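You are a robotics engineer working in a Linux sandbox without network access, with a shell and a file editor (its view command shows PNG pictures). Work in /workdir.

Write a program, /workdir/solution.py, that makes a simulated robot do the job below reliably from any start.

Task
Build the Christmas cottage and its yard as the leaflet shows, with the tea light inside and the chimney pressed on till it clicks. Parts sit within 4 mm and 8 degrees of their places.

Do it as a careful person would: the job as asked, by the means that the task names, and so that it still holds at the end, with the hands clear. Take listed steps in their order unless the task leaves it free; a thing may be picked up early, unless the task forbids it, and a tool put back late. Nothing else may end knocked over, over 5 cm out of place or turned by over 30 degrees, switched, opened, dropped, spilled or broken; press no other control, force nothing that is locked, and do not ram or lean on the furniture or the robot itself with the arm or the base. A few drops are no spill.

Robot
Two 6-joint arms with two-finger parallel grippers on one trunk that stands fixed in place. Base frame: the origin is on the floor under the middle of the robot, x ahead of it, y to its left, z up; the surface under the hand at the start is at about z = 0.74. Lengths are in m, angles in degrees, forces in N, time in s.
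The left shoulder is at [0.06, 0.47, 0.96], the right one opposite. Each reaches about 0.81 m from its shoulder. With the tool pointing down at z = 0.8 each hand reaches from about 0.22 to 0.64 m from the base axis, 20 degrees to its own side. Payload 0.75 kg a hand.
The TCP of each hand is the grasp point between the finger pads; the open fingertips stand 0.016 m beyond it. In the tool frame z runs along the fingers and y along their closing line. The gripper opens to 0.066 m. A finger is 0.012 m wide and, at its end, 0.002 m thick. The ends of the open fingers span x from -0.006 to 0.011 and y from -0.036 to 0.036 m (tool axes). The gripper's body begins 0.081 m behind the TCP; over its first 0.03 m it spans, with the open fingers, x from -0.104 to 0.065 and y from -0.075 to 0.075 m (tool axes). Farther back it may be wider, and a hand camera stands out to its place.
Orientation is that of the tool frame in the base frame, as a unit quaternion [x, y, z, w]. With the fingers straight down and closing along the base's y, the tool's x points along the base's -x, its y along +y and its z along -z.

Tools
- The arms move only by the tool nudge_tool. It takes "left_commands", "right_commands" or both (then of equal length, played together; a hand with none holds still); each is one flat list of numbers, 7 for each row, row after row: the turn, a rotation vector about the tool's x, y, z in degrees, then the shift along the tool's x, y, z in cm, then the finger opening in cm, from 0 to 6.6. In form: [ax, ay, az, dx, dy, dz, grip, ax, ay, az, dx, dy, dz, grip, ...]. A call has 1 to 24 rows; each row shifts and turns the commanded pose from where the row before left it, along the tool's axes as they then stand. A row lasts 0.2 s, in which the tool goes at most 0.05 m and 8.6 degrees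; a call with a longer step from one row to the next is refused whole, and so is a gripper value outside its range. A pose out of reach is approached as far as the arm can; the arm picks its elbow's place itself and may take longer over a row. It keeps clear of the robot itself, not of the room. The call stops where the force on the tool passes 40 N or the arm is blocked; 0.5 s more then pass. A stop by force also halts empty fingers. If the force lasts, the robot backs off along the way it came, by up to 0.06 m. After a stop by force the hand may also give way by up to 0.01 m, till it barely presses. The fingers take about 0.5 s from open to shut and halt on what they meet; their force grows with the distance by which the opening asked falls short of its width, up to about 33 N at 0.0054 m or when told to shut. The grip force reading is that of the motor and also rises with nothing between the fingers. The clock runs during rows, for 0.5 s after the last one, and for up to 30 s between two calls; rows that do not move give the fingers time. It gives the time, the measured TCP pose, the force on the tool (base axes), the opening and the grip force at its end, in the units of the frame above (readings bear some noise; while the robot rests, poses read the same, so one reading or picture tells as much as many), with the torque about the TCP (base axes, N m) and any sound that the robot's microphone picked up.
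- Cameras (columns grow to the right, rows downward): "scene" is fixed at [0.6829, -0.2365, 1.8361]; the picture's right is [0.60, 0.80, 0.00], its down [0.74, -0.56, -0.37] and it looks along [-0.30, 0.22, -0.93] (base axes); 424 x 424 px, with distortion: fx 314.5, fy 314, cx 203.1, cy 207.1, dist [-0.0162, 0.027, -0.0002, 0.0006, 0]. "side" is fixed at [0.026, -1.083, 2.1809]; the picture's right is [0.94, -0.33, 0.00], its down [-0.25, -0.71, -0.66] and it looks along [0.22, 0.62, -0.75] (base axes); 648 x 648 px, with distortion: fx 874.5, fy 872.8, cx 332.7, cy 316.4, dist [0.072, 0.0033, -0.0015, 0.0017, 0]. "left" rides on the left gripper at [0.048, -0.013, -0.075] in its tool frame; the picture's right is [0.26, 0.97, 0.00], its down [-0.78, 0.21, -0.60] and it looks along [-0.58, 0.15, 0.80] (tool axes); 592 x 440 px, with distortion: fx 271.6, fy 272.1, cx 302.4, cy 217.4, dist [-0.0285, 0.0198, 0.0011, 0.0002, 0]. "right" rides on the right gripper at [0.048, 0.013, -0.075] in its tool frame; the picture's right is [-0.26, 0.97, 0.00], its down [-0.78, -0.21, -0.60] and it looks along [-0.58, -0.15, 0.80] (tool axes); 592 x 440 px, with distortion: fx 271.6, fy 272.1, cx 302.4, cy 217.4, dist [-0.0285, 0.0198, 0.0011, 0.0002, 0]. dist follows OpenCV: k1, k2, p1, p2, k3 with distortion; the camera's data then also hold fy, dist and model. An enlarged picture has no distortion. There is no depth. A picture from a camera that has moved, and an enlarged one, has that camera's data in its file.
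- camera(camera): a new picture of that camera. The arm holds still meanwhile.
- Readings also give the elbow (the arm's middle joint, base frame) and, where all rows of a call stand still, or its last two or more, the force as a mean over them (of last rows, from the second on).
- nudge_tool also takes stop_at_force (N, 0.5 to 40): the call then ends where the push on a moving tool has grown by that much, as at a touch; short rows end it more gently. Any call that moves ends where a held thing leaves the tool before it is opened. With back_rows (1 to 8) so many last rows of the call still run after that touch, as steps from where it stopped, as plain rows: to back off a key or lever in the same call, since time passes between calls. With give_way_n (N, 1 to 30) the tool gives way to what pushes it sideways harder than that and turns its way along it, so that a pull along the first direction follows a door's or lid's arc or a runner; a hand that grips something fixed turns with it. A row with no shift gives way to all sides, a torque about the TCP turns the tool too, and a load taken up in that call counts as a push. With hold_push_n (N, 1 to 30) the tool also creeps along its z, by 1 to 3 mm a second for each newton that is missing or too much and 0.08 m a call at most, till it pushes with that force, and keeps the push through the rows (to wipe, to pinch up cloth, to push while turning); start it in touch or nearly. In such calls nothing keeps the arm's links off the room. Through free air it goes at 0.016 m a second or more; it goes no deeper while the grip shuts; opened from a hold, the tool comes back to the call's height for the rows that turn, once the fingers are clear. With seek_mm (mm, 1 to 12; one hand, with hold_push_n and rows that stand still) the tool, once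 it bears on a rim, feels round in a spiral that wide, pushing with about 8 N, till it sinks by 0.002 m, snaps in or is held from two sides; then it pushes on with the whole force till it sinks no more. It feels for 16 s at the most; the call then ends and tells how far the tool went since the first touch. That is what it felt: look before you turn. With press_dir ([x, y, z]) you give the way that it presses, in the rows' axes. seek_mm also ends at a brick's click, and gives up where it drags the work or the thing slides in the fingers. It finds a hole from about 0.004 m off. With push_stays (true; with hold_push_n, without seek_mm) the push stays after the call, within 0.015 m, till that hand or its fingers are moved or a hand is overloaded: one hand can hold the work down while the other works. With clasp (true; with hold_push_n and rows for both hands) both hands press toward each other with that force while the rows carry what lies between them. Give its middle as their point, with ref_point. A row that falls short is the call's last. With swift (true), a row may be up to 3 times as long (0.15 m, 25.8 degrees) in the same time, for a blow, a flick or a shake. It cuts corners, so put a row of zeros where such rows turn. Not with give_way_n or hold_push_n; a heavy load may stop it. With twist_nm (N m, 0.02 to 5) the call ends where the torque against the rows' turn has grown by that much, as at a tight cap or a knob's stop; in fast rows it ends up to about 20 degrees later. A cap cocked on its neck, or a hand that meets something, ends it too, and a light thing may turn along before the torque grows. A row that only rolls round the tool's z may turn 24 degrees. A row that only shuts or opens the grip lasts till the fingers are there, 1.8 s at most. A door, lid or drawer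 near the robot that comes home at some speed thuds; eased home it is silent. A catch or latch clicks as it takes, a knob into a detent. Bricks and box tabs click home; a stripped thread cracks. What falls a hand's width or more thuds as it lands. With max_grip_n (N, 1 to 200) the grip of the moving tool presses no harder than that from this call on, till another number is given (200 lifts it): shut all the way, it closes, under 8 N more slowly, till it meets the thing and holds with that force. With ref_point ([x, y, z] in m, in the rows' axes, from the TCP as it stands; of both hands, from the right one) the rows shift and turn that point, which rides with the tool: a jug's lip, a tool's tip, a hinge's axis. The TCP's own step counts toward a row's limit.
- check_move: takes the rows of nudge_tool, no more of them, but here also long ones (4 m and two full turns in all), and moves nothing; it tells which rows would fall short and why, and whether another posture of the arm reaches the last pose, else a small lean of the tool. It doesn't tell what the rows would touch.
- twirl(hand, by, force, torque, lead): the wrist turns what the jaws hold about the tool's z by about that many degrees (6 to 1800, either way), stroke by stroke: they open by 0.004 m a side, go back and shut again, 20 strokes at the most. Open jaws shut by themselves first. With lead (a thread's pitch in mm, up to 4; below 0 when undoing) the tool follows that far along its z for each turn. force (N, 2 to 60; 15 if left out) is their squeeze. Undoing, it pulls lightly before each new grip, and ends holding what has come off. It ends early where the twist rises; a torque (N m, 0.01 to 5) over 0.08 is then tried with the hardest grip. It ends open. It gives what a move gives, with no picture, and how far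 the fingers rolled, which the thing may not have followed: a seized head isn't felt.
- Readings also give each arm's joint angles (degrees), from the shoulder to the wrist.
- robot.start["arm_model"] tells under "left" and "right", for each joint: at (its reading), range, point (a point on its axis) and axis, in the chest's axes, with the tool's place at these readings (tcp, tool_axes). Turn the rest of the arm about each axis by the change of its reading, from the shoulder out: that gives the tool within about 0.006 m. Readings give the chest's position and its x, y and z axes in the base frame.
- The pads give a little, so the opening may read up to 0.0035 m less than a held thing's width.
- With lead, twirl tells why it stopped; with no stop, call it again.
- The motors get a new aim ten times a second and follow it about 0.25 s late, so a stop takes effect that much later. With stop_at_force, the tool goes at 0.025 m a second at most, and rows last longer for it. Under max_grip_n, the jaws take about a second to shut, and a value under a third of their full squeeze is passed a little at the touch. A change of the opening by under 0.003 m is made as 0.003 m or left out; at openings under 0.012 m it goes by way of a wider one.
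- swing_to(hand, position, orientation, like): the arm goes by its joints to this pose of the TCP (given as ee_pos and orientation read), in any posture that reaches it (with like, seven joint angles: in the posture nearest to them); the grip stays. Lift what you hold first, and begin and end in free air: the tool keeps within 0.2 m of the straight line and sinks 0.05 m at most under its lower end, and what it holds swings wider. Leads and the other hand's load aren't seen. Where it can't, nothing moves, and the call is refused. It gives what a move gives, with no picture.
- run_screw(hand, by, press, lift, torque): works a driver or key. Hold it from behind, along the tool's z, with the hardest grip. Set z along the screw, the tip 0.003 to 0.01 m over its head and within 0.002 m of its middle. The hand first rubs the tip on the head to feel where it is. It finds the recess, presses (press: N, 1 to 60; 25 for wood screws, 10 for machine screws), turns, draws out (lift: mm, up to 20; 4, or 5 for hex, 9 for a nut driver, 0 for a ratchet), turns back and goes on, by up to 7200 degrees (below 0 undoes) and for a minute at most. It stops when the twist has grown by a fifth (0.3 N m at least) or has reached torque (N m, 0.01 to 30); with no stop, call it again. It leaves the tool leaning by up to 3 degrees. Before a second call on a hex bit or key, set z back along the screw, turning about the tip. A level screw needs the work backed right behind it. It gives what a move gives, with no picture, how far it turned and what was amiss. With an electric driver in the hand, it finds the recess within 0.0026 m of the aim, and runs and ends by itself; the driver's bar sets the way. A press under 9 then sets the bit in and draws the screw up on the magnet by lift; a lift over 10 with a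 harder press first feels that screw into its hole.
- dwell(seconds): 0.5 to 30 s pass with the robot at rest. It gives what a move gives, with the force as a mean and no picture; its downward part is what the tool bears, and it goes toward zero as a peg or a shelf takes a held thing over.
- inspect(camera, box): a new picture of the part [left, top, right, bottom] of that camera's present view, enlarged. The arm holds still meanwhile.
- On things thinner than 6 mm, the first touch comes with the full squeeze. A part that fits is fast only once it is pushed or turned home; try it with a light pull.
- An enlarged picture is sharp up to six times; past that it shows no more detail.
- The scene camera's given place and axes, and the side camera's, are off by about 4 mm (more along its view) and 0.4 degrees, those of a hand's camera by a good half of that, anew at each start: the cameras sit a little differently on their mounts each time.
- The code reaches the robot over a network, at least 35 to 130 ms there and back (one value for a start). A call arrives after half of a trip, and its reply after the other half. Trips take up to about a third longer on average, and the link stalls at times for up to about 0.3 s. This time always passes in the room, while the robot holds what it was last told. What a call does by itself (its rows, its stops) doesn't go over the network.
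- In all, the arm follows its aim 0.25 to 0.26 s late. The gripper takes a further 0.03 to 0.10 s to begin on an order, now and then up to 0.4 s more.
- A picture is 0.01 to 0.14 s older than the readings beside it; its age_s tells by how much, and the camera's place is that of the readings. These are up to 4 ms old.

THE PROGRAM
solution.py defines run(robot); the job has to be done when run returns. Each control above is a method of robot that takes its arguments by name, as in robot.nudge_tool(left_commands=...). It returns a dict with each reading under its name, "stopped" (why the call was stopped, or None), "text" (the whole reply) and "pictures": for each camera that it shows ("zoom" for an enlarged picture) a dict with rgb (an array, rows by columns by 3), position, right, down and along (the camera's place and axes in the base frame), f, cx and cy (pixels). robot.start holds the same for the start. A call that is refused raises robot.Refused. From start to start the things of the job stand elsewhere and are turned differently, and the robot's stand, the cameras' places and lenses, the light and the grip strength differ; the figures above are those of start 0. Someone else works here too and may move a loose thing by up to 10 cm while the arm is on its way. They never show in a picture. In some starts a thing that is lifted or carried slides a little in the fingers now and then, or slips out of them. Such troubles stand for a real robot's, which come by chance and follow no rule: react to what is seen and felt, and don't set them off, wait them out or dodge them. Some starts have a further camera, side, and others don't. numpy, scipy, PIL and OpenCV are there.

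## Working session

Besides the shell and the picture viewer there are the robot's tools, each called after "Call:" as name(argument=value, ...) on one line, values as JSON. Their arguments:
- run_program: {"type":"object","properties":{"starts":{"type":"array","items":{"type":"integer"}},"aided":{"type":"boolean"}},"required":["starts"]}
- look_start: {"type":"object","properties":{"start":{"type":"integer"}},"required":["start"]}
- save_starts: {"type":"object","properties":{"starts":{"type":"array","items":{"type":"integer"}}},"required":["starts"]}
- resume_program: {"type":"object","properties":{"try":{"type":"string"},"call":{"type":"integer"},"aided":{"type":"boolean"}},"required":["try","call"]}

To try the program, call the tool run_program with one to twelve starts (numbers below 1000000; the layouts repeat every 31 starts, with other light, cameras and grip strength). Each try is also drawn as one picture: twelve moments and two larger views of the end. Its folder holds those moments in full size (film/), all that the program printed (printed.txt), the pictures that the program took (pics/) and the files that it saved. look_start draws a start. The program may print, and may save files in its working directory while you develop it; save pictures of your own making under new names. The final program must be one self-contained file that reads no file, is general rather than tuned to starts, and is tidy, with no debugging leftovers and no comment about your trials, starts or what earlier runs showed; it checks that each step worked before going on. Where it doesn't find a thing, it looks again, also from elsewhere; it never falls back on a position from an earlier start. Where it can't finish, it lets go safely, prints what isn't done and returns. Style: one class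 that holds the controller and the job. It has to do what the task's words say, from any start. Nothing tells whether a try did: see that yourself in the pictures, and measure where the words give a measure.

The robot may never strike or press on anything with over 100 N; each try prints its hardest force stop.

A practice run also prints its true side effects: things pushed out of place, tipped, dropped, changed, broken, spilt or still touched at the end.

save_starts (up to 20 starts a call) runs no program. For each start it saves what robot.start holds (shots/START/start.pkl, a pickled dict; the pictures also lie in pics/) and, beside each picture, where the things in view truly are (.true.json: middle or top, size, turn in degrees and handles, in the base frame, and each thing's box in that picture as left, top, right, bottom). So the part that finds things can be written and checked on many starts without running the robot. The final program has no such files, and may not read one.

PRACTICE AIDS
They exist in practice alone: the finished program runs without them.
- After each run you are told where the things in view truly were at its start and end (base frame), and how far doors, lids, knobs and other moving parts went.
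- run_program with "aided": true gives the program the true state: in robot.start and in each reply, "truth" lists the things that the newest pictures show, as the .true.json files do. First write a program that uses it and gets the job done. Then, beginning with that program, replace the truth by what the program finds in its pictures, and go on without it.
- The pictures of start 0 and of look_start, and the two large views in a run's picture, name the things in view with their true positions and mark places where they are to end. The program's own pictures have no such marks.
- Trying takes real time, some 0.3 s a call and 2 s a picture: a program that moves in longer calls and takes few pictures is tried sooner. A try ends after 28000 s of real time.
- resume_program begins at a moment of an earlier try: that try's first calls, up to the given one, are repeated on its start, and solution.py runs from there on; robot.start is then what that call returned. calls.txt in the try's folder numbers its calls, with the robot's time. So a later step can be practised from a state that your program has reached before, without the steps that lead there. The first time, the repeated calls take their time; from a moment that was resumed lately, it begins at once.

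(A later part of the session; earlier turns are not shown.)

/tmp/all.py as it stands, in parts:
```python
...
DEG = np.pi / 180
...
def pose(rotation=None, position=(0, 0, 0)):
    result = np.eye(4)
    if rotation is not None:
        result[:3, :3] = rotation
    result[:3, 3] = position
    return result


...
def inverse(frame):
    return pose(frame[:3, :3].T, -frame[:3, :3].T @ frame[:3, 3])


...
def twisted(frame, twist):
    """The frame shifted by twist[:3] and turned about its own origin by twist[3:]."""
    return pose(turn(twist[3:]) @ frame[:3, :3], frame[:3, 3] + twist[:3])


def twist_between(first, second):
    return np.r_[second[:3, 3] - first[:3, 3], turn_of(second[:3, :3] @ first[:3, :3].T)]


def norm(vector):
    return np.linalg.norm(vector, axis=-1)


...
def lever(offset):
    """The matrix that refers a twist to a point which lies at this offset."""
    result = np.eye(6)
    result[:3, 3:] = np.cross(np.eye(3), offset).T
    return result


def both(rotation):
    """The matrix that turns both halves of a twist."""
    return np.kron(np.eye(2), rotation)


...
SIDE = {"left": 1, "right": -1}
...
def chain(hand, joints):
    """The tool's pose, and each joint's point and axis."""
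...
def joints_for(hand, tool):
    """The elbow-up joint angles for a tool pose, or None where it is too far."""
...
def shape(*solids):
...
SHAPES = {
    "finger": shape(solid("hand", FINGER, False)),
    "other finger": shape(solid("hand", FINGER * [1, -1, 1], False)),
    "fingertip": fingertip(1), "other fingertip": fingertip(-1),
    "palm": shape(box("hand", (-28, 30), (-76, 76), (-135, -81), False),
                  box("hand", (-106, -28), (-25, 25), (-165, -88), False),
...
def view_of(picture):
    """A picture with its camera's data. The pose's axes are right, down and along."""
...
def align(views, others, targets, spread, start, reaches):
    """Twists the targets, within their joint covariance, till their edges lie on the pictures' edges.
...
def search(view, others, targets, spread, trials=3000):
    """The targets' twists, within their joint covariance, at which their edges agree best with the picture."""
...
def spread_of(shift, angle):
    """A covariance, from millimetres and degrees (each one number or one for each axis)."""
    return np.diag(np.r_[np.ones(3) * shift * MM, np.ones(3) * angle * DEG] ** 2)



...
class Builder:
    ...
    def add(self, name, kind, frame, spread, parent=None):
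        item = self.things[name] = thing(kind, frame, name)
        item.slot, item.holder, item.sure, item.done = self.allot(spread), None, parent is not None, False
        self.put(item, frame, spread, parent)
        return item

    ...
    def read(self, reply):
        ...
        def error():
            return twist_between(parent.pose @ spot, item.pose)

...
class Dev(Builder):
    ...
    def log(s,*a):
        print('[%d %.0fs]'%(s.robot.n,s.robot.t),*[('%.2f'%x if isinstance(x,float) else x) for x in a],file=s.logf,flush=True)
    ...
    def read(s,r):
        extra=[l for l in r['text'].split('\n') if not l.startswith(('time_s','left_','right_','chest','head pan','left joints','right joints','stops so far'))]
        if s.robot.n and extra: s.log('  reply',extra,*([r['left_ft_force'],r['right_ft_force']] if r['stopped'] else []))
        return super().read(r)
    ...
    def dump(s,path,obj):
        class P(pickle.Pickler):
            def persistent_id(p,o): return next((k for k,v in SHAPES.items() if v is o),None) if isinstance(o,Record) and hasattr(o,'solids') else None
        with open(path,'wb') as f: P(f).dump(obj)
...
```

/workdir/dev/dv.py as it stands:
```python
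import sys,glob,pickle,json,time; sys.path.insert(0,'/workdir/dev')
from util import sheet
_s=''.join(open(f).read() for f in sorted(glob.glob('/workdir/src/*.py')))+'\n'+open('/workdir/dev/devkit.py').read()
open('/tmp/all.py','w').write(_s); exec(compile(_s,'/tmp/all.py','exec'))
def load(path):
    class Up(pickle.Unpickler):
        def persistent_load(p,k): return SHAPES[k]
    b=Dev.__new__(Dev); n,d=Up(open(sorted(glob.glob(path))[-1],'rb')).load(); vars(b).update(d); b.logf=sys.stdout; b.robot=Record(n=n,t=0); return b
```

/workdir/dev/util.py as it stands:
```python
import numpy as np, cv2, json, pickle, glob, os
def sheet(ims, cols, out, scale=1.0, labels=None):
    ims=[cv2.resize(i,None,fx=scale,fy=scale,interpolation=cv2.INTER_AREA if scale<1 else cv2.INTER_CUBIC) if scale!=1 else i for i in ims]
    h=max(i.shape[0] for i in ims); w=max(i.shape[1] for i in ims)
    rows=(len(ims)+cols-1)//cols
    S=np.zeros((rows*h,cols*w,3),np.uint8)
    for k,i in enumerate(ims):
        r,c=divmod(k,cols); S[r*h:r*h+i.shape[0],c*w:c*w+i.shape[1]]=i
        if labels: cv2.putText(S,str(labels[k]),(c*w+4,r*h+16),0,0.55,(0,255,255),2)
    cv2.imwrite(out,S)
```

View /workdir/v/a.png

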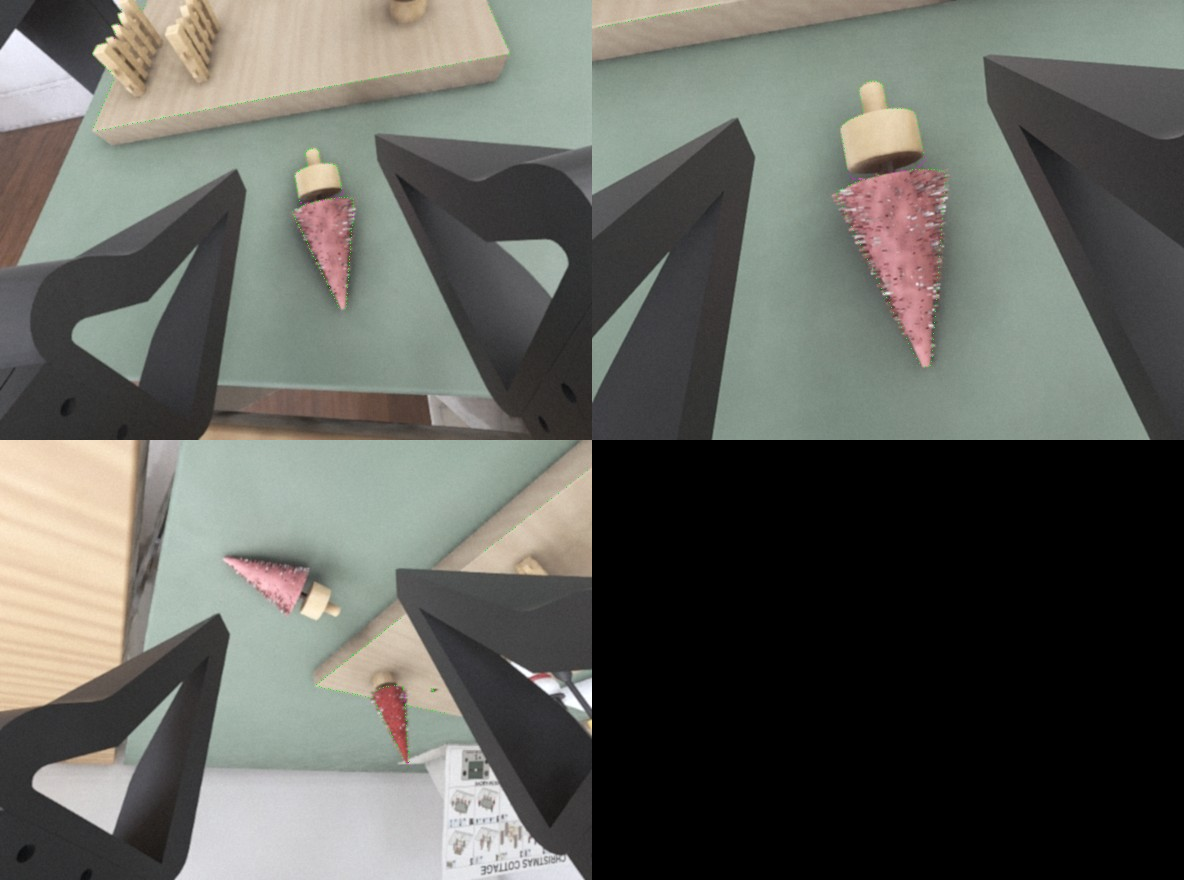

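```bash
cd /workdir/dev; export OMP_NUM_THREADS=1 OPENBLAS_NUM_THREADS=1; sed -n '606,609p;618,622p' ../runs/025_start10/calls.txt | cut -c1-100; ls ../runs/025_start10/pics | wc -l; ls ../runs/025_start10/pics | tail -4; cat > t23.py <<'E'
from dv import *
b=load('../runs/025_start10/cp_pin_627*'); print(b.fixed[0].shape.solids[0].low)
name,before,shots=b.pin
def plane(v,px):
    K=np.array([[v.focal[0],0,v.centre[0]],[0,v.focal[1],v.centre[1]],[0,0,1]])
    r=np.r_[cv2.undistortPoints(np.array([[px]],float),K,v.dist)[0,0],1]; return v.pose[:3,3],v.pose[:3,:3]@r
for s in shots: print(s.camera,s.views[0].pose[:3,3])
sheet([s.views[0].rgb[...,::-1].astype(np.uint8) for s in shots],3,'/workdir/v/a.png')
E
python t23.py
```

```text
606 932.5 s nudge_tool
607 934.1 s nudge_tool
608 934.2 s camera
609 934.3 s inspect
618 947.4 s swing_to
619 953.4 s nudge_tool
620 955.6 s nudge_tool
621 955.7 s camera
622 955.9 s inspect
688
927_right.json
927_right.png
928_zoom.json
928_zoom.png
[ 0.27 -0.58  0.71]
right [ 0.4  -0.57  0.89]
right [ 0.56 -0.62  0.88]
scene [ 0.51 -0.03  1.92]
```

View /workdir/v/a.png

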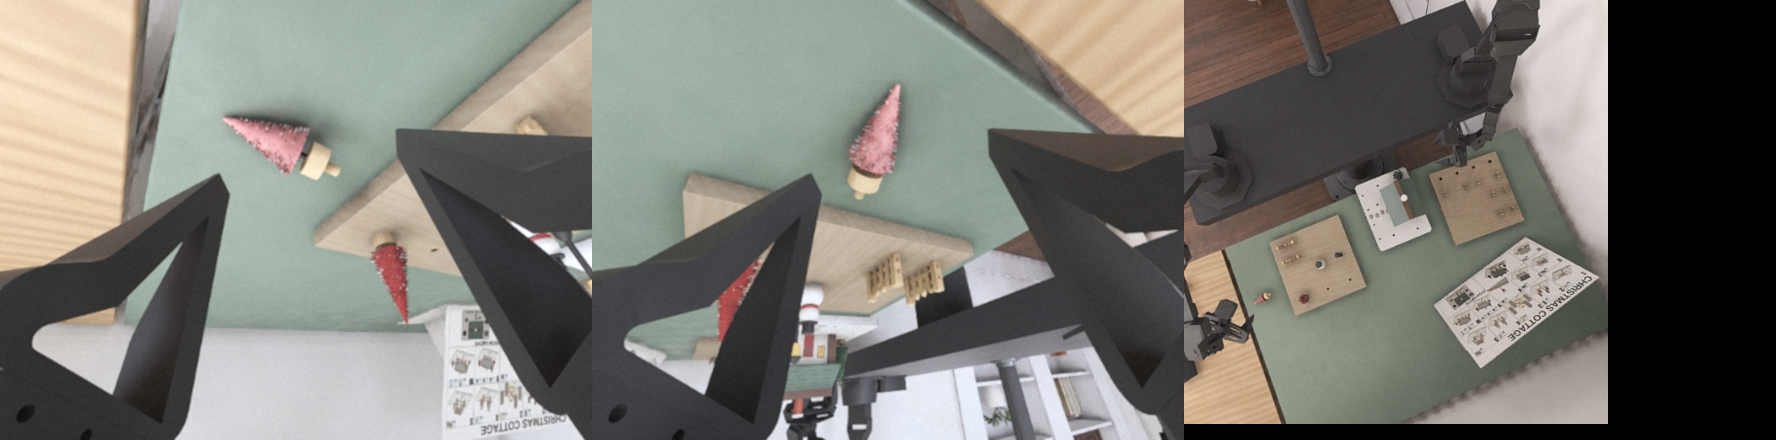

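```bash
cd /workdir/dev; export OMP_NUM_THREADS=1 OPENBLAS_NUM_THREADS=1; cat >> t23.py <<'E'
A=[];B=[]
for v,px in ((shots[0].views[0],(135,100)),(shots[0].views[0],(128,200)),(shots[1].views[0],(413,0)),(shots[1].views[0],(543,133)),(shots[2].views[0],(94,412))):
    o,r=plane(v,px); print([ (o+r*(z-o[2])/r[2])[1].round(3) for z in (.72,.74,.76,.78,.8)])
E
python t23.py | tail -5; cat > t24.py <<'E'
from dv import *
ims=[]
for s in range(16):
    for c in ('side','scene'):
        f=f'/workdir/shots/{s}/pics/000_{c}.png'
        if os.path.exists(f): im=cv2.imread(f); ims.append(cv2.resize(im,(330,330*im.shape[0]//im.shape[1]),interpolation=cv2.INTER_AREA)); break
sheet(ims,4,'/workdir/v/a.png',labels=range(16))
E
python t24.py
```

```text
[np.float64(-0.6), np.float64(-0.597), np.float64(-0.594), np.float64(-0.59), np.float64(-0.587)]
[np.float64(-0.598), np.float64(-0.595), np.float64(-0.592), np.float64(-0.589), np.float64(-0.586)]
[np.float64(-0.604), np.float64(-0.606), np.float64(-0.607), np.float64(-0.609), np.float64(-0.61)]
[np.float64(-0.599), np.float64(-0.601), np.float64(-0.603), np.float64(-0.605), np.float64(-0.607)]
[np.float64(-0.603), np.float64(-0.593), np.float64(-0.584), np.float64(-0.574), np.float64(-0.565)]
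```

View /workdir/v/a.png

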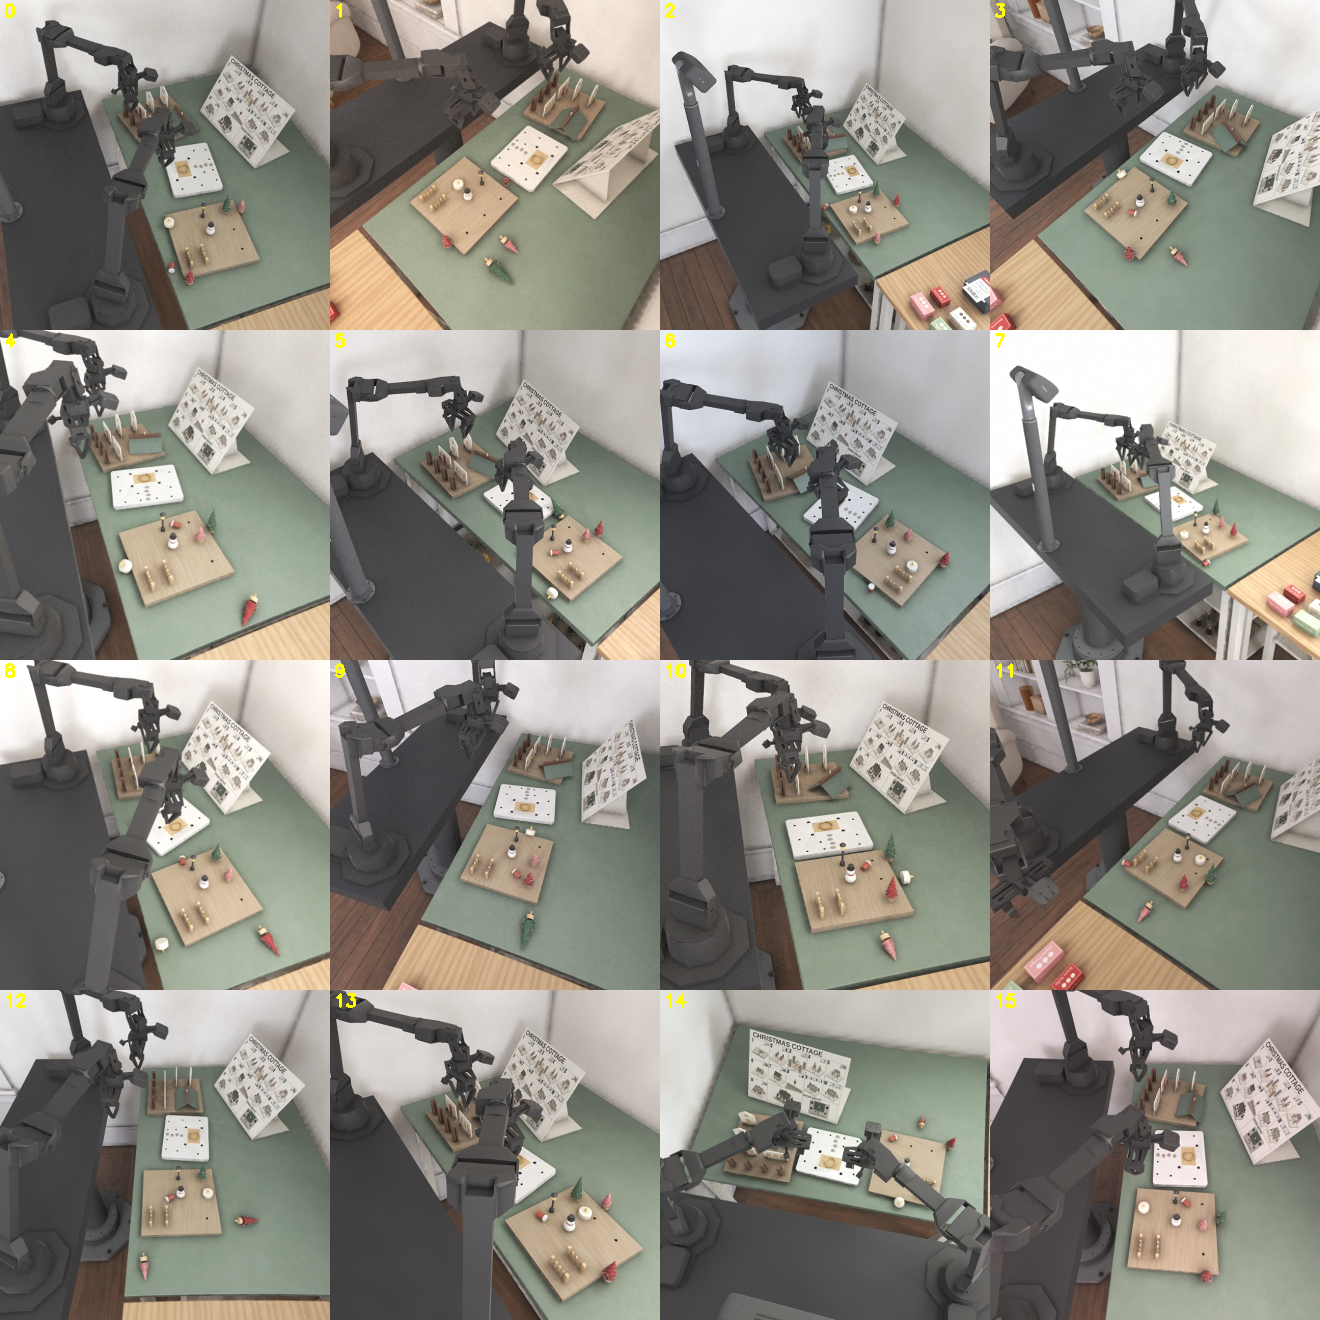

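```bash
cd /workdir; f(){ dev/lr 25 $1 $2 $3 130 | grep -v "see#\|hover\|touch"; }; echo == 7; f 7 556 640 | sed -n '/===== pink/,$p' | head -24; echo == 0; f 0 654 760 | sed -n '/===== pink/,$p' | head -22; echo == 3; f 3 667 720 | sed -n '/===== pink/,$p' | head -12
```

```text
== 7
[556 966s] ===== pink tree 1304s real
[556 966s] PLAN pink tree 13.8s start right 20/r0 0.06 end right 20/r0 0.06 STOP [332. -47. 760.] = 7.9
[556 966s] PLAN pink tree 13.3s start right 20/r0 0.06 end right 20/r0 0.06 STOP [332. -47. 760.] = 7.9
[564 1008s] closed pink tree 26.20 25.00 [ 0.21 -0.   -0.91  0.    0.1  -0.  ]
[565 1010s]   reply ['stopped in row 6 (right hand): the held thing left the tool; the commanded pose is now the measured one'] [-
[565 1010s] TROUBLE the pink tree slipped out of the fingers
[576 1024s] PIN#152 pink tree True [ 546.81 -305.61  786.35] tilt 0 0.63/1.24/0.80 0.44/0.81/0.49 0.53/0.77/0.56 0.40/0.66/0.54 0.
[576 1024s] PLAN pink tree 13.7s start right 20/r0 0.06 end right 20/r0 0.06 STOP [332. -47. 760.] = 7.9
[576 1024s] PLAN pink tree 13.2s start right 20/r0 0.06 end right 20/r0 0.06 STOP [332. -47. 760.] = 7.9
[584 1065s] closed pink tree 23.10 25.00 [ 0.29 -0.    0.62  0.   -0.19 -0.  ]
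[585 1068s]   reply ['stopped in row 6 (right hand): the held thing left the tool; the commanded pose is now the measured one'] [-
[585 1068s] TROUBLE the pink tree slipped out of the fingers
[595 1079s] PIN#156 pink tree True [ 547.38 -305.13  785.97] tilt 0 0.59/1.19/0.92 0.56/0.75/0.55 0.45/0.69/0.49 0.30/0.63/0.39 0.
[595 1079s] PLAN pink tree 14.0s start right 20/r0 0.06 end right 20/r0 0.06 STOP [332. -47. 760.] = 7.8
[595 1079s] PLAN pink tree 14.6s start right 20/r0 0.06 end right 20/r0 0.06 STOP [332. -47. 760.] = 7.8
[605 1124s] closed pink tree 24.50 25.00 [ 0.24  0.    0.04  0.   -0.18  0.  ]
[606 1126s]   reply ['stopped in row 6 (right hand): the held thing left the tool; the commanded pose is now the measured one'] [-
[606 1126s] TROUBLE the pink tree slipped out of the fingers
[617 1145s] PIN#160 pink tree True [ 546.88 -305.07  786.06] tilt 0 0.68/1.12/0.77 0.64/0.84/0.46 0.43/0.76/0.45 0.30/0.60/0.32 0.
[617 1145s] PLAN pink tree 9.1s start right 59/r2 2.41 end right 59/r2 2.07  = 7.1
[617 1145s] PLAN pink tree 10.6s start right 59/r2 2.41 end right 59/r2 2.07  = 7.1
[625 1181s] closed pink tree 12.60 14.00 [ 0.33 -0.   -0.12  0.    0.05  0.  ]
[627 1184s] PLAN pink tree 0.0s start right 60/r2 0.00 end right 60/r2 1.27  = 3.9
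== 0
[654 996s] ===== pink tree 1298s real
[654 996s] PLAN pink tree 0.3s start right 20/r0 0.06 end right 20/r0 0.10  = 0.2
[654 996s] PLAN pink tree 0.3s start right 20/r0 0.06 end right 20/r0 0.10  = 0.2
[664 1017s] closed pink tree 24.40 25.00 [ 0.39 -0.    0.68  0.    0.38  0.  ]
[666 1020s] PLAN pink tree 0.1s start right 20/r0 0.00 end right 20/r0 0.08  = 0.1
[677 1042s] press [ 0.42 -3.94  4.54 -0.97 -0.39  0.74]
[678 1043s] lower -2.00 [ 0.24  1.04  0.12  0.26  0.17 -0.11]
[679 1043s] lowered [ 1.06  6.87 -0.55 -0.7  -0.04  0.08]
[683 1048s] RESULT pink tree [-0.17  4.18 -1.77  2.97 -0.04  0.09]
[683 1048s] PLAN pink tree 1.1s start right 20/r0 0.09 end right 20/r0 0.10  = 0.2
[683 1048s] PLAN pink tree 1.0s start right 20/r0 0.09 end right 20/r0 0.10  = 0.2
[690 1058s] closed pink tree 25.70 25.00 [ 0.15  0.    0.45 -0.   -0.12 -0.  ]
[692 1061s] PLAN pink tree 0.1s start right 19/r0 0.00 end right 19/r0 0.08  = 0.1
[701 1070s] press [ 1.29  1.38 11.83  0.27 -0.33 -0.05]
[707 1078s] press [ 0.42  1.25 11.84  0.23 -0.2   0.12]
[714 1086s] press [ 0.72  1.25 12.47  0.12 -0.27  0.1 ]
[720 1094s] press [-0.67  2.14 12.39  0.28 -0.25  0.19]
[728 1103s] press [-2.4   0.68 12.92 -0.3  -0.14  0.35]
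[734 1111s] press [-1.04  2.34 12.94  0.31  0.06  0.02]
[741 1119s] press [-0.69  2.52 12.53  0.01 -0.62  0.42]
[747 1127s] press [-1.6   1.   14.35  0.08 -0.25  0.31]
[755 1136s] press [ 0.83  3.58 15.18  0.61 -0.49  0.45]
== 3
[667 1050s] ===== pink tree 1388s real
[667 1050s] PLAN pink tree 4.1s start right 135/r1 0.15 end left 29/r0 0.81 meet 29/r0 0.4 = 6.6
[667 1050s] PLAN pink tree 4.3s start right 135/r1 0.15 end left 29/r0 0.81 meet 29/r0 0.4 = 6.6
[674 1070s] closed pink tree 31.60 32.00 [ 0.62 -0.   -0.08  0.    0.07  0.  ]
[676 1073s] PLAN pink tree 3.6s start right 135/r1 0.00 end left 29/r0 0.85 meet 29/r0 0.7 = 6.8
[689 1097s] closed pink tree 25.90 25.00 [ 0.22 -0.   -0.55  0.   -0.05  0.  ]
[690 1099s]   reply ['heard: thud, thud', 'stopped in row 1 (left hand): the held thing left the tool; the commanded pose is now t
[690 1099s] TROUBLE the pink tree slipped out of the fingers
[702 1121s] PIN#183 pink tree False [401.32  -1.58 751.64] tilt 65 0.55/0.03/0.00 0.51/0.03/0.13 0.44/0.03/0.00 0.26/0.02/0.00 1.0
[718 1148s] PIN#189 pink tree True [ 354.97 -315.58  771.33] tilt 105 0.51/1.85/0.63 0.43/1.53/0.55 0.42/1.11/0.51 0.32/1.01/0.46 
[718 1148s] PLAN pink tree 5.2s start right -105/r3 0.01 end left 45/r0 0.88 meet 45/r0 0.2 = 6.8
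[718 1148s] PLAN pink tree 5.2s start right -105/r3 0.01 end left 45/r0 0.88 meet 45/r0 0.2 = 6.8
```

```bash
cd /workdir; f(){ dev/lr 25 $1 $2 $3 170 | grep -v "hover\|touch"; }; f 7 627 752 | grep -v see# | tail -22; f 7 752 860 | sed -n '/===== red/,$p' | cut -c1-150 | head -42
```

```text
[627 1184s] PLAN pink tree 0.0s start right 60/r2 0.00 end right 60/r2 1.27  = 3.9
[645 1234s] press [-0.13  1.36 15.41  1.14  1.18 -0.81]
[651 1244s] press [ 0.47  1.01 16.08  1.25  0.98 -0.85]
[659 1254s] press [ 0.07  3.39 15.98  1.34  1.16 -0.7 ]
[665 1264s] press [-1.09  0.85 16.51  1.21  1.1  -0.6 ]
[675 1275s] press [ 0.53 -0.76 16.    0.94  0.84 -0.66]
[681 1285s] press [ 0.44  0.21 15.84  0.76  0.82 -0.45]
[689 1296s] press [-1.07 -0.7  15.28  1.03  1.19 -0.84]
[695 1306s] press [-1.35 -0.39 15.48  1.36  1.45 -1.11]
[705 1320s] press [ 1.09 -1.17 15.03  0.8   0.83 -0.55]
[711 1330s] press [-1.7  -0.09 15.42  0.81  1.   -0.73]
[719 1342s] press [-2.8  -1.9  14.56  1.07  1.52 -0.9 ]
[725 1352s] press [-1.04  0.94 14.48  0.92  0.82 -0.48]
[735 1365s] press [-5.29 -1.8  13.88  1.12  1.36 -0.68]
[741 1375s] press [-2.92  0.89 13.08  0.78  0.96 -0.45]
[749 1388s] press [-5.32  1.68 11.9   0.57  1.45 -0.41]
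[750 1390s]   reply ['stopped in row 6 (right hand): the held thing left the tool; the commanded pose is now the measured one'] [-0.2, -0.3, 0.4] [-2.6, -7.8, 0.0]
[750 1390s] TROUBLE the pink tree slipped out of the fingers
[752 1393s] GAVE UP pink tree the pink tree slipped out of the fingers
[752 1393s] ===== red tree 1952s real
[752 1393s] PLAN red tree 0.2s start right 20/r0 0.06 end right 20/r0 0.06  = 0.1
[752 1393s] PLAN red tree 0.2s start right 20/r0 0.06 end right 20/r0 0.06  = 0.1
[752 1393s] ===== red tree 1952s real
[752 1393s] PLAN red tree 0.2s start right 20/r0 0.06 end right 20/r0 0.06  = 0.1
[752 1393s] PLAN red tree 0.2s start right 20/r0 0.06 end right 20/r0 0.06  = 0.1
[756 1405s]   see#185 r sur 3.1 boar:239/240(2.5) red :159/188(4.5) 
[760 1410s] closed red tree 23.50 25.00 [ 0.02  0.    0.17 -0.   -0.07 -0.  ]
[762 1414s] PLAN red tree 0.0s start right 19/r0 0.00 end right 19/r0 0.06  = 0.1
[766 1428s]   see#186 r sur 3.4 base:50/90(7.8) rack:12/12(9.7) red :90/102(1.8) !roof:0.28
[769 1430s]   see#187 r sur 2.3 ~base:76/161(1.7) ~post2:26/54(1.5) post3:7/16(1.9) red :212/240(0.4) !gable 1:0.35 !roof:0.39
[769 1430s]   see#188 r sur 2.1 base:103/161(4.0) post3:6/12(1.7) red :212/240(0.0) !post 2:0.34 !gable 1:0.35 !roof:0.40
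[773 1437s] press [ 1.55  0.31 12.71  0.13 -0.47  0.17]
[779 1446s] press [ 0.37  1.46 12.89  0.04 -0.46  0.37]
[781 1448s]   see#189 r sur 1.8 base:49/83(1.6) red :90/102(0.3) !post 2:0.30
[786 1455s] press [ 0.73 -0.82 11.81 -0.04 -0.41  0.24]
[792 1463s] press [-0.08  1.81 11.86  0.1  -0.62  0.08]
[796 1467s]   see#190 r sur 2.2 base:96/155(2.0) red :210/240(0.3) !post 2:0.09
[800 1473s] press [ 0.38 -0.9  10.15 -0.14 -0.17  0.05]
[806 1482s] press [ 0.04  0.28 10.54 -0.05 -0.18 -0.08]
[808 1484s]   see#191 r sur 1.2 base:49/83(1.3) red :82/102(0.4) !post 2:0.31
[813 1491s] press [-0.75 -0.51  9.94  0.01 -0.2   0.13]
[819 1500s] press [-0.01 -0.87 10.41 -0.16 -0.03  0.34]
[823 1503s]   see#192 r sur 1.4 base:91/159(1.3) red :201/238(0.3) !post 2:0.17
[827 1509s] press [ 0.87 -0.06  9.58 -0.18 -0.12  0.16]
[833 1518s] press [-0.42 -0.07 10.12 -0.02 -0.24  0.17]
[835 1520s]   see#193 r sur 0.9 base:48/81(1.0) red :82/101(0.2) !post 2:0.21
[840 1527s] press [ 1.01 -1.76  9.95 -0.1  -0.15  0.08]
[846 1536s] press [ 0.16  0.19 10.07 -0.19 -0.09  0.43]
[850 1539s]   see#194 r sur 1.0 base:101/161(0.8) red :202/237(0.2) !post 2:0.25
[854 1545s] press [ 1.06 -0.76  9.96 -0.16 -0.34  0.3 ]
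[860 1554s] press [ 0.73 -0.71 10.11 -0.18  0.04  0.12]
```

```bash
cd /workdir; dev/lr 25 7 627 752 150 | grep see# | head -12; python - <<'E'
import sys; sys.path.insert(0,'dev')
from util import *
ims=[cv2.imread('runs/025_start7/see/%03d.jpg'%k) for k in (165,166,187)]
sheet(ims,1,'v/a.png')
E
```

```text
[635 1224s]   see#162 l sur 1.3 base:129/139(0.3) boar:16/16(0.9) rack:84/84(0.9) pink:41/63(3.7) 
[636 1224s]   see#163 r sur 1.6 rack:42/49(2.4) pink:62/83(1.1) !post 1:0.44 !post 4:0.17 !door wall:0.10 !green tree:0.36
[639 1227s]   see#164 l sur 2.7 base:304/388(0.3) boar:44/58(1.2) fenc1:12/23(1.4) rack:84/85(0.1) ~roof:60/116(0.4) pink:118/196(1.4) !fence 2:0.27 !
[641 1227s]   see#165 r sur 3.4 rack:86/124(0.8) pink:122/189(0.7) !base:0.43 !post 1:0.27 !post 4:0.06 !door wall:0.08 !green tree:0.32
[653 1246s]   see#166 l sur 1.2 base:130/139(0.3) boar:14/15(0.3) rack:84/85(0.1) pink:46/64(1.6) 
[654 1246s]   see#167 r sur 1.1 rack:36/47(1.0) pink:57/81(0.8) !post 1:0.40 !post 4:0.15 !door wall:0.10 !green tree:0.34
[669 1268s]   see#168 l sur 2.5 base:312/394(0.1) boar:46/57(0.6) rack:84/85(0.1) pink:121/200(2.0) ~chim:4/12(0.9) !fence 2:0.36
[671 1268s]   see#169 r sur 1.8 ~base:12/29(0.8) rack:85/127(0.5) pink:103/190(0.3) !post 1:0.28 !post 4:0.08 !door wall:0.10 !green tree:0.41
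[683 1287s]   see#170 l sur 1.2 base:128/138(0.3) boar:14/15(0.3) rack:84/85(0.2) roof:27/51(0.2) pink:49/65(1.6) 
[684 1287s]   see#171 r sur 1.8 rack:36/46(1.8) pink:53/74(1.3) !post 1:0.47 !post 4:0.18 !door wall:0.28 !green tree:0.18
[699 1310s]   see#172 l sur 2.2 base:313/394(0.1) boar:43/57(0.3) rack:84/85(0.1) ~pink:110/206(0.8) !fence 2:0.30 !chimney:0.47
[699 1310s]   see#173 l sur 2.3 base:313/394(0.2) boar:44/57(0.1) rack:84/85(0.0) pink:122/200(2.4) !fence 2:0.33 !chimney:0.47
```

View /workdir/v/a.png

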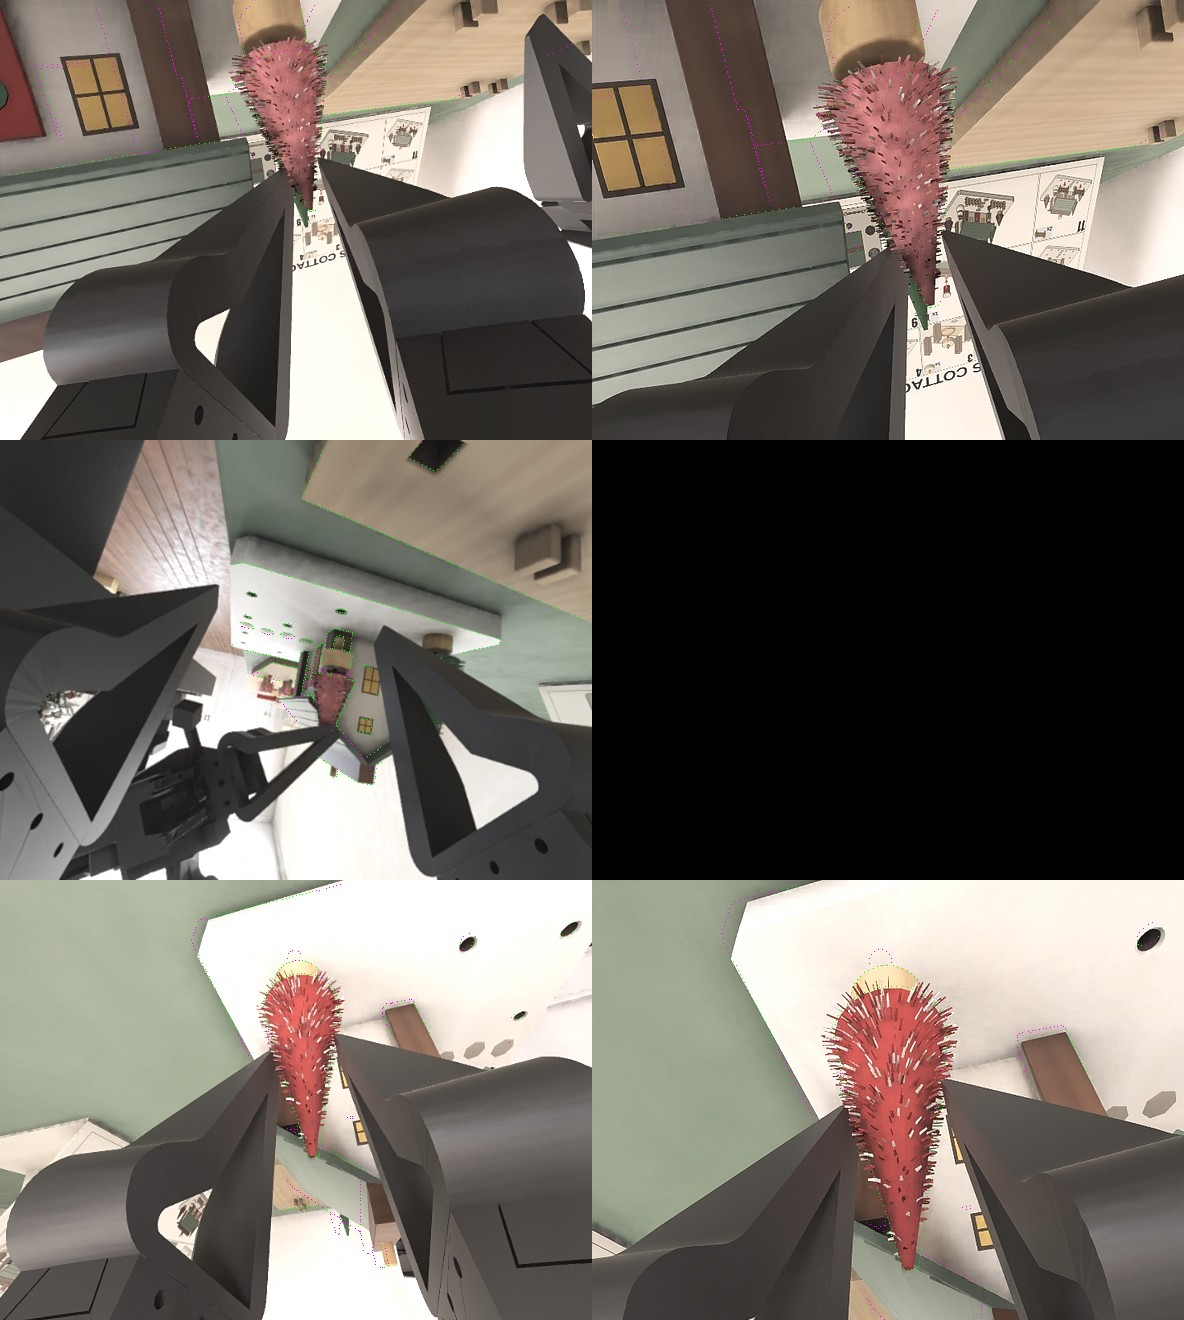

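```bash
cd /workdir/dev; export OMP_NUM_THREADS=1 OPENBLAS_NUM_THREADS=1; cat ev.py | head -20; cat > t25.py <<'E'
from dv import *
class Up(pickle.Unpickler):
    def persistent_load(p,k): return SHAPES[k]
def shot(run,k):
    d=Up(open(f'/workdir/runs/{run}/see/%03d.pkl'%k,'rb')).load(); d.view.rgb=cv2.imdecode(d.view.rgb,1).astype(np.float32); return d
if __name__=='__main__':
  for k in (165,169,187):
    d=shot('025_start7',k); v=d.view; T=[t for n,t in d.things.items() if n not in d.held and t.pose[2,3]>0]; H=[d.things[n] for n in d.held]
    for size in ((1.5,.35),(4,1),(8,2)):
        S=np.vstack([lever(t.pose[:3,3]-v.pose[:3,3]) for t in T]); C=S@spread_of(*size)@S.T+np.kron(np.eye(len(T)),spread_of(.3,.2))
        st=search(v,H+d.fixed,T,C); r=align([v],H+d.fixed,T,C,st,(9,7,4,2.5)); tw=np.linalg.lstsq(S,r.change,rcond=None)[0]
        print(k,size,'%d/%d'%(r.found.sum(),r.seen.sum()),tw*U)
  b=load('../runs/025_start7/cp_failpink*')
  for m in b.moves[-60::20]: print(m[0],m[4]/DEG)
  for f in ('cp_greentree','cp_failpink','cp_failred'):
    b=load(f'../runs/025_start7/{f}*'); a=b.arms['right']; print(a.error[:6]/DEG,a.error[6:12]*U,a.error[12:18]*U,a.error[18:]*U, np.sqrt(np.diag(b.spread[a.slot,a.slot]))[:6]/DEG)
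E
python t25.py
```

```text
from dv import *
from collections import defaultdict
class Up(pickle.Unpickler):
    def persistent_load(p,k): return SHAPES[k]
def get(f):
    d=Up(open(f,'rb')).load(); d.view.rgb=cv2.imdecode(d.view.rgb,1).astype(np.float32); return d
if __name__=='__main__':
  R=defaultdict(list); rng=np.random.default_rng(0)
  for f in sorted(glob.glob('/workdir/runs/023_start[1458]/see/*.pkl'))[::3]+sorted(glob.glob('/workdir/runs/023_start9/see/*.pkl'))[:60:2]:
    d=get(f); T=list(d.things.values())
    for t in T:
        c=project(d.view,middle_of(t))
        if t.kind in BOARDS and t.kind!='base' or not in_view(d.view,c,60) or (middle_of(t)-d.view.pose[:3,3])@d.view.pose[:3,2]<0.03 or t.pose[2,3]<0: continue
        O=[o for o in T if o is not t]+d.fixed; S=spread_of(1,1)
        a=align([d.view],O,[t],S,np.zeros(6),(5,2.5))
        if a.seen[0]<60: continue
        ang=rng.uniform(0,7); w=align([d.view],O,[moved(t,shifted(t.pose,0.022*np.array([np.cos(ang),np.sin(ang),0])))],spread_of(3,3),np.zeros(6),(7,5,2.5))
        R[t.kind].append((a.found[0]/a.seen[0],w.found[0]/max(w.seen[0],20),norm(a.change[:3])*1e3))
  for k,v in R.items():
    v=np.array(v); print('%-12s n=%3d true p10/50 %.2f %.2f  false p50/90 %.2f %.2f  shift %.2f'%(k,len(v),*np.percentile(v[:,0],[10,50]),*np.percentile(v[:,1],[50,90]),np.median(v[:,2])))
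165 (1.5, 0.35) 98/264 [ 0.67  0.84  0.14 -0.03  0.03  0.02]
165 (4, 1) 248/253 [-7.49  5.91  1.7   0.54 -0.17  1.96]
165 (8, 2) 247/256 [-7.74  5.76  1.68  0.52 -0.2   2.07]
169 (1.5, 0.35) 97/249 [-0.06  0.15  0.12  0.    0.    0.03]
169 (4, 1) 278/286 [-7.2   5.33  1.58  0.38 -0.29  1.85]
169 (8, 2) 267/276 [-7.1   5.18  1.56  0.42 -0.28  1.9 ]
187 (1.5, 0.35) 82/172 [-0.1   0.51  0.36  0.08  0.06 -0.03]
187 (4, 1) 79/165 [-2.4   0.46  1.06  0.18 -0.53 -0.43]
187 (8, 2) 88/160 [-4.44 -1.37  0.81  0.97 -0.98 -0.79]
right [ 75.27  57.96  54.85 -67.12  52.46  95.28]
right [ 74.58  58.56  54.38 -65.27  51.4   94.95]
right [ 74.52  58.45  54.51 -64.88  50.85  95.63]
[ 0.15 -0.03 -0.01 -0.5  -2.45 -0.13] [-5.08 -0.38  0.7   0.05 -0.02  0.02] [-0.02 -0.01 -0.05  0.01  0.01  0.01] [ 2.8  -1.04  0.7  -0.15 -0.16  0.19] [0.49 0.47 0.53 0.44 0.54 0.58]
[ 1.33 -0.19  0.02 -0.55 -2.38 -0.76] [-0.96  2.27 -0.75  0.27 -0.03  0.21] [ 0.31 -0.19 -0.    0.08 -0.01 -0.05] [ 2.6  -1.53  0.91 -0.23 -0.2   0.17] [0.49 0.44 0.41 0.3  0.47 0.53]
[ 0.99 -0.11  0.48 -0.51 -2.61 -0.21] [ 2.3   1.4  -0.72  0.31 -0.1   0.16] [-0.06 -0.17  0.1   0.1   0.03 -0.02] [ 3.26 -1.99  0.85 -0.18 -0.25  0.17] [0.51 0.45 0.46 0.35 0.55 0.62]
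```

```bash
cd /workdir/dev; export OMP_NUM_THREADS=1 OPENBLAS_NUM_THREADS=1; cat > cal1.py <<'E'
from t25 import *
import re
run=sys.argv[1]; R=f'/workdir/runs/{run}'; b=load(R+'/cp_drag*'); first=b.robot.n; out=[]; done=set()
for l in open(R+'/log.txt'):
    m=re.match(r'\[(\d+) \d+s\]   see#(\d+) ([lr])',l)
    if not m: continue
    n,k,h=int(m[1]),int(m[2]),{'l':'left','r':'right'}[m[3]]
    if n in done or n>1000 or not os.path.exists(R+'/see/%03d.pkl'%k): continue
    done.add(n); f=R+'/pics/%03d_%s.json'%(n-1,h)
    if not os.path.exists(f): continue
    j=json.load(open(f)); j['rgb']=np.zeros((2,2,3)); a=b.arms[h]; q=joints_for(h,view_of(j).pose@inverse(a.lens))
    d=shot(run,k); v=d.view; T=[t for nm,t in d.things.items() if nm not in d.held and t.pose[2,3]>0]; H=[d.things[nm] for nm in d.held]
    S=np.vstack([lever(t.pose[:3,3]-v.pose[:3,3]) for t in T]); C=S@spread_of(4,1)@S.T+np.kron(np.eye(len(T)),spread_of(.15,.1))
    r=align([v],H+d.fixed,T,C,np.zeros(len(C)),(5,2.5))
    if r.found.sum()<.7*r.seen.sum(): r=align([v],H+d.fixed,T,C,search(v,H+d.fixed,T,C),(9,7,4,2.5))
    P=np.linalg.pinv(S); tw=P@r.change
    out.append(dict(n=n,hand=h,q=q,cam=twisted(v.pose,-tw),cov=P@r.spread@P.T,share=r.found.sum()/max(r.seen.sum(),1),seen=r.seen.sum(),held=d.held,base=d.things['base'].pose,board=d.things['board'].pose,rack=d.things['rack'].pose,lens=a.lens,tw=tw))
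pickle.dump(out,open(f'/tmp/cal_{run}.pkl','wb')); print(run,len(out))
E
cat ../runs/025_start7/pics/640_right.json | head -c 400; echo; (python cal1.py 025_start7; python cal1.py 025_start2; python cal1.py 025_start0) & (python cal1.py 025_start12;  python cal1.py 025_start14; python cal1.py 025_start10); wait
```

```text
{"position": [0.455, -0.313, 0.9252], "right": [0.0284, 0.9993, 0.0227], "down": [0.7415, -0.0363, 0.67], "along": [0.6704, -0.0022, -0.742], "f": 271.6, "cx": 302.4, "cy": 217.4, "fy": 272.1, "dist": [-0.0285, 0.0198, 0.0011, 0.0002, 0], "model": "radial", "age_s": 0.035}
025_start7 9
025_start12 12
025_start2 4
025_start14 9
025_start0 11
025_start10 11
```

```bash
cd /workdir/runs/025_start7; ls pics | grep json | sed -n '1,12p' | tr '\n' ' '; grep -n "camera\|inspect" calls.txt | head -9 | tr '\n' ';'; ls pics | grep json | sort -n | tail -1; grep -c "camera\|inspect" calls.txt; ls pics | grep -c json
```

```text
000_left.json 000_right.json 000_scene.json 000_side.json 001_left.json 002_right.json 003_scene.json 004_zoom.json 005_zoom.json 008_scene.json 009_zoom.json 010_zoom.json 1:1 0.1 s camera;2:2 0.3 s camera;3:3 0.5 s camera;4:4 0.6 s inspect;5:5 0.8 s inspect;8:8 4.5 s camera;9:9 4.7 s inspect;10:10 4.8 s inspect;11:11 5.0 s camera;1975_zoom.json
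564
568
```

```bash
cd /workdir/dev; export OMP_NUM_THREADS=1 OPENBLAS_NUM_THREADS=1; python - <<'E'
s=open('cal1.py').read()
s=s.replace("for l in open(R+'/log.txt'):","""F=dict(zip([int(l.split()[0]) for l in open(R+'/calls.txt') if 'camera' in l or 'inspect' in l],sorted([f for f in glob.glob(R+'/pics/*.json') if '/000_' not in f],key=lambda f:int(f.split('/')[-1].split('_')[0]))))
for l in open(R+'/log.txt'):""").replace("f=R+'/pics/%03d_%s.json'%(n-1,h)","f=F.get(n-1,'')").replace("if not os.path.exists(f): continue","if h not in f: continue")
open('cal1.py','w').write(s)
E
(python cal1.py 025_start7; python cal1.py 025_start2; python cal1.py 025_start0;python cal1.py 025_start3) & (python cal1.py 025_start12;  python cal1.py 025_start14; python cal1.py 025_start10; python cal1.py 025_start6); wait
cat > cal2.py <<'E'
from dv import *
def feats(h,q,model):
    tool,P,A=chain(h,q); com=P[4]+0.1*tool[:3,2]; g=np.einsum('ij,ij->i',A,np.cross(com-P,-Z)); return tool,P,A,g
def design(o,model):
    tool,P,A,g=feats(o['hand'],o['q'],model); c=(tool@o['lens'])[:3,3]; J=np.c_[np.cross(A,c-P),A].T
    cols=[J,lever(c-P[0]),both(tool[:3,:3])]; pri=[np.array([1,1.5,1.5,1.5,2.5,2.5])*DEG,np.r_[[.006]*3,[.5*DEG]*3],np.r_[[.0025]*3,[.25*DEG]*3]]
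    if 'c' in model: cols.append(J[:,1:5]*g[1:5]/[.5,.4,.07,.07]); pri.append(np.array([1,1,2,2])*DEG)
    if 's' in model: cols.append(J[:,3:5]*np.tanh(g[3:5]/.005)); pri.append(np.array([1,1])*DEG)
    if 'h' in model: cols+= [J*np.sin(o['q']),J*np.cos(o['q'])]; pri+=[np.ones(6)*DEG]*2
    if 'l' in model: cols+= [J*o['q']]; pri+=[np.ones(6)*DEG]
    return np.hstack(cols),np.concatenate(pri),twist_between(tool@o['lens'],o['cam'])
if __name__=='__main__':
 for f in sorted(glob.glob('/tmp/cal_*.pkl')):
  D=pickle.load(open(f,'rb'))
  for h in SIDE:
    O=[o for o in D if o['hand']==h and o['share']>.7 and o['seen']>100]; line=f[9:-4]+' '+h[0]+' %d'%len(O)
    for model in ('','c','s','h','l'):
        M=[design(o,model) for o in O]; W=[np.linalg.inv(np.linalg.cholesky(o['cov']*4+spread_of(1.5,.35))) for o in O]
        A=np.vstack([w@m[0] for w,m in zip(W,M)]); y=np.concatenate([w@m[2] for w,m in zip(W,M)]); H=A.T@A+np.diag(M[0][1]**-2); x=np.linalg.solve(H,A.T@y); r=(y-A@x).reshape(-1,6)
        line+=' | %s %.2f max %.1f'%(model,np.sqrt((r**2).mean()),norm(r).max())+(' %s'%(x[18:]/DEG).round(1) if model in('c','s') else '')
    print(line)
E
python cal2.py
```

```text
025_start12 107
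025_start7 74
025_start14 88
025_start2 98
025_start10 95
025_start0 84
025_start6 88
025_start3 103
025_start0 l 36 |  0.22 max 1.0 | c 0.22 max 1.0 [-0.   0.1 -0.1 -0.1] | s 0.22 max 1.0 [-0. -0.] | h 0.22 max 1.0 | l 0.22 max 1.1
025_start0 r 40 |  0.25 max 1.4 | c 0.25 max 1.4 [ 0.  -0.  -0.  -0.1] | s 0.25 max 1.4 [-0. -0.] | h 0.24 max 1.3 | l 0.25 max 1.4
025_start10 l 41 |  0.28 max 1.7 | c 0.28 max 1.7 [ 0.  -0.1  0.1  0.1] | s 0.28 max 1.7 [0. 0.] | h 0.27 max 1.7 | l 0.27 max 1.7
025_start10 r 46 |  0.27 max 1.4 | c 0.26 max 1.3 [ 0.1 -0.3  0.   0. ] | s 0.27 max 1.4 [-0. -0.] | h 0.25 max 1.3 | l 0.26 max 1.4
025_start12 l 56 |  0.24 max 1.5 | c 0.23 max 1.5 [-0.1 -0.1  0.1  0.1] | s 0.24 max 1.6 [0. 0.] | h 0.23 max 1.5 | l 0.24 max 1.5
025_start12 r 45 |  0.28 max 1.9 | c 0.28 max 1.8 [ 0.1 -0.2 -0.  -0.1] | s 0.28 max 1.8 [-0. -0.] | h 0.28 max 1.9 | l 0.28 max 1.9
025_start14 l 39 |  0.23 max 1.7 | c 0.23 max 1.7 [-0.1  0.2  0.1 -0. ] | s 0.22 max 1.7 [0. 0.] | h 0.22 max 1.7 | l 0.22 max 1.7
025_start14 r 29 |  0.29 max 1.5 | c 0.27 max 1.5 [ 0.2 -0.3  0.2  0. ] | s 0.28 max 1.6 [0.1 0. ] | h 0.26 max 1.3 | l 0.27 max 1.4
025_start2 l 52 |  0.25 max 1.5 | c 0.25 max 1.5 [-0. -0. -0. -0.] | s 0.25 max 1.5 [-0. -0.] | h 0.25 max 1.5 | l 0.25 max 1.5
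025_start2 r 42 |  0.26 max 1.6 | c 0.26 max 1.6 [ 0.  -0.1 -0.  -0. ] | s 0.26 max 1.5 [-0.1 -0. ] | h 0.25 max 1.5 | l 0.26 max 1.5
025_start3 l 43 |  0.26 max 1.3 | c 0.26 max 1.3 [-0.1  0.2  0.1 -0. ] | s 0.26 max 1.3 [ 0. -0.] | h 0.26 max 1.3 | l 0.26 max 1.3
025_start3 r 55 |  0.22 max 1.3 | c 0.22 max 1.2 [ 0.  -0.1 -0.1 -0.1] | s 0.22 max 1.2 [-0. -0.] | h 0.22 max 1.2 | l 0.22 max 1.2
025_start6 l 39 |  0.22 max 1.2 | c 0.22 max 1.2 [-0.  -0.1  0.1  0.1] | s 0.22 max 1.2 [0.1 0. ] | h 0.22 max 1.2 | l 0.23 max 1.2
025_start6 r 40 |  0.23 max 1.5 | c 0.23 max 1.5 [ 0.  -0.2  0.1  0.1] | s 0.23 max 1.5 [0. 0.] | h 0.22 max 1.5 | l 0.23 max 1.5
025_start7 l 36 |  0.27 max 1.3 | c 0.27 max 1.3 [ 0.1 -0.2  0.2  0.2] | s 0.27 max 1.3 [0. 0.] | h 0.26 max 1.3 | l 0.26 max 1.3
025_start7 r 32 |  1.17 max 9.9 | c 1.14 max 9.7 [ 0.6 -0.1  0.3  0.6] | s 1.16 max 9.9 [0.1 0.1] | h 1.00 max 6.3 | l 1.04 max 7.4
```

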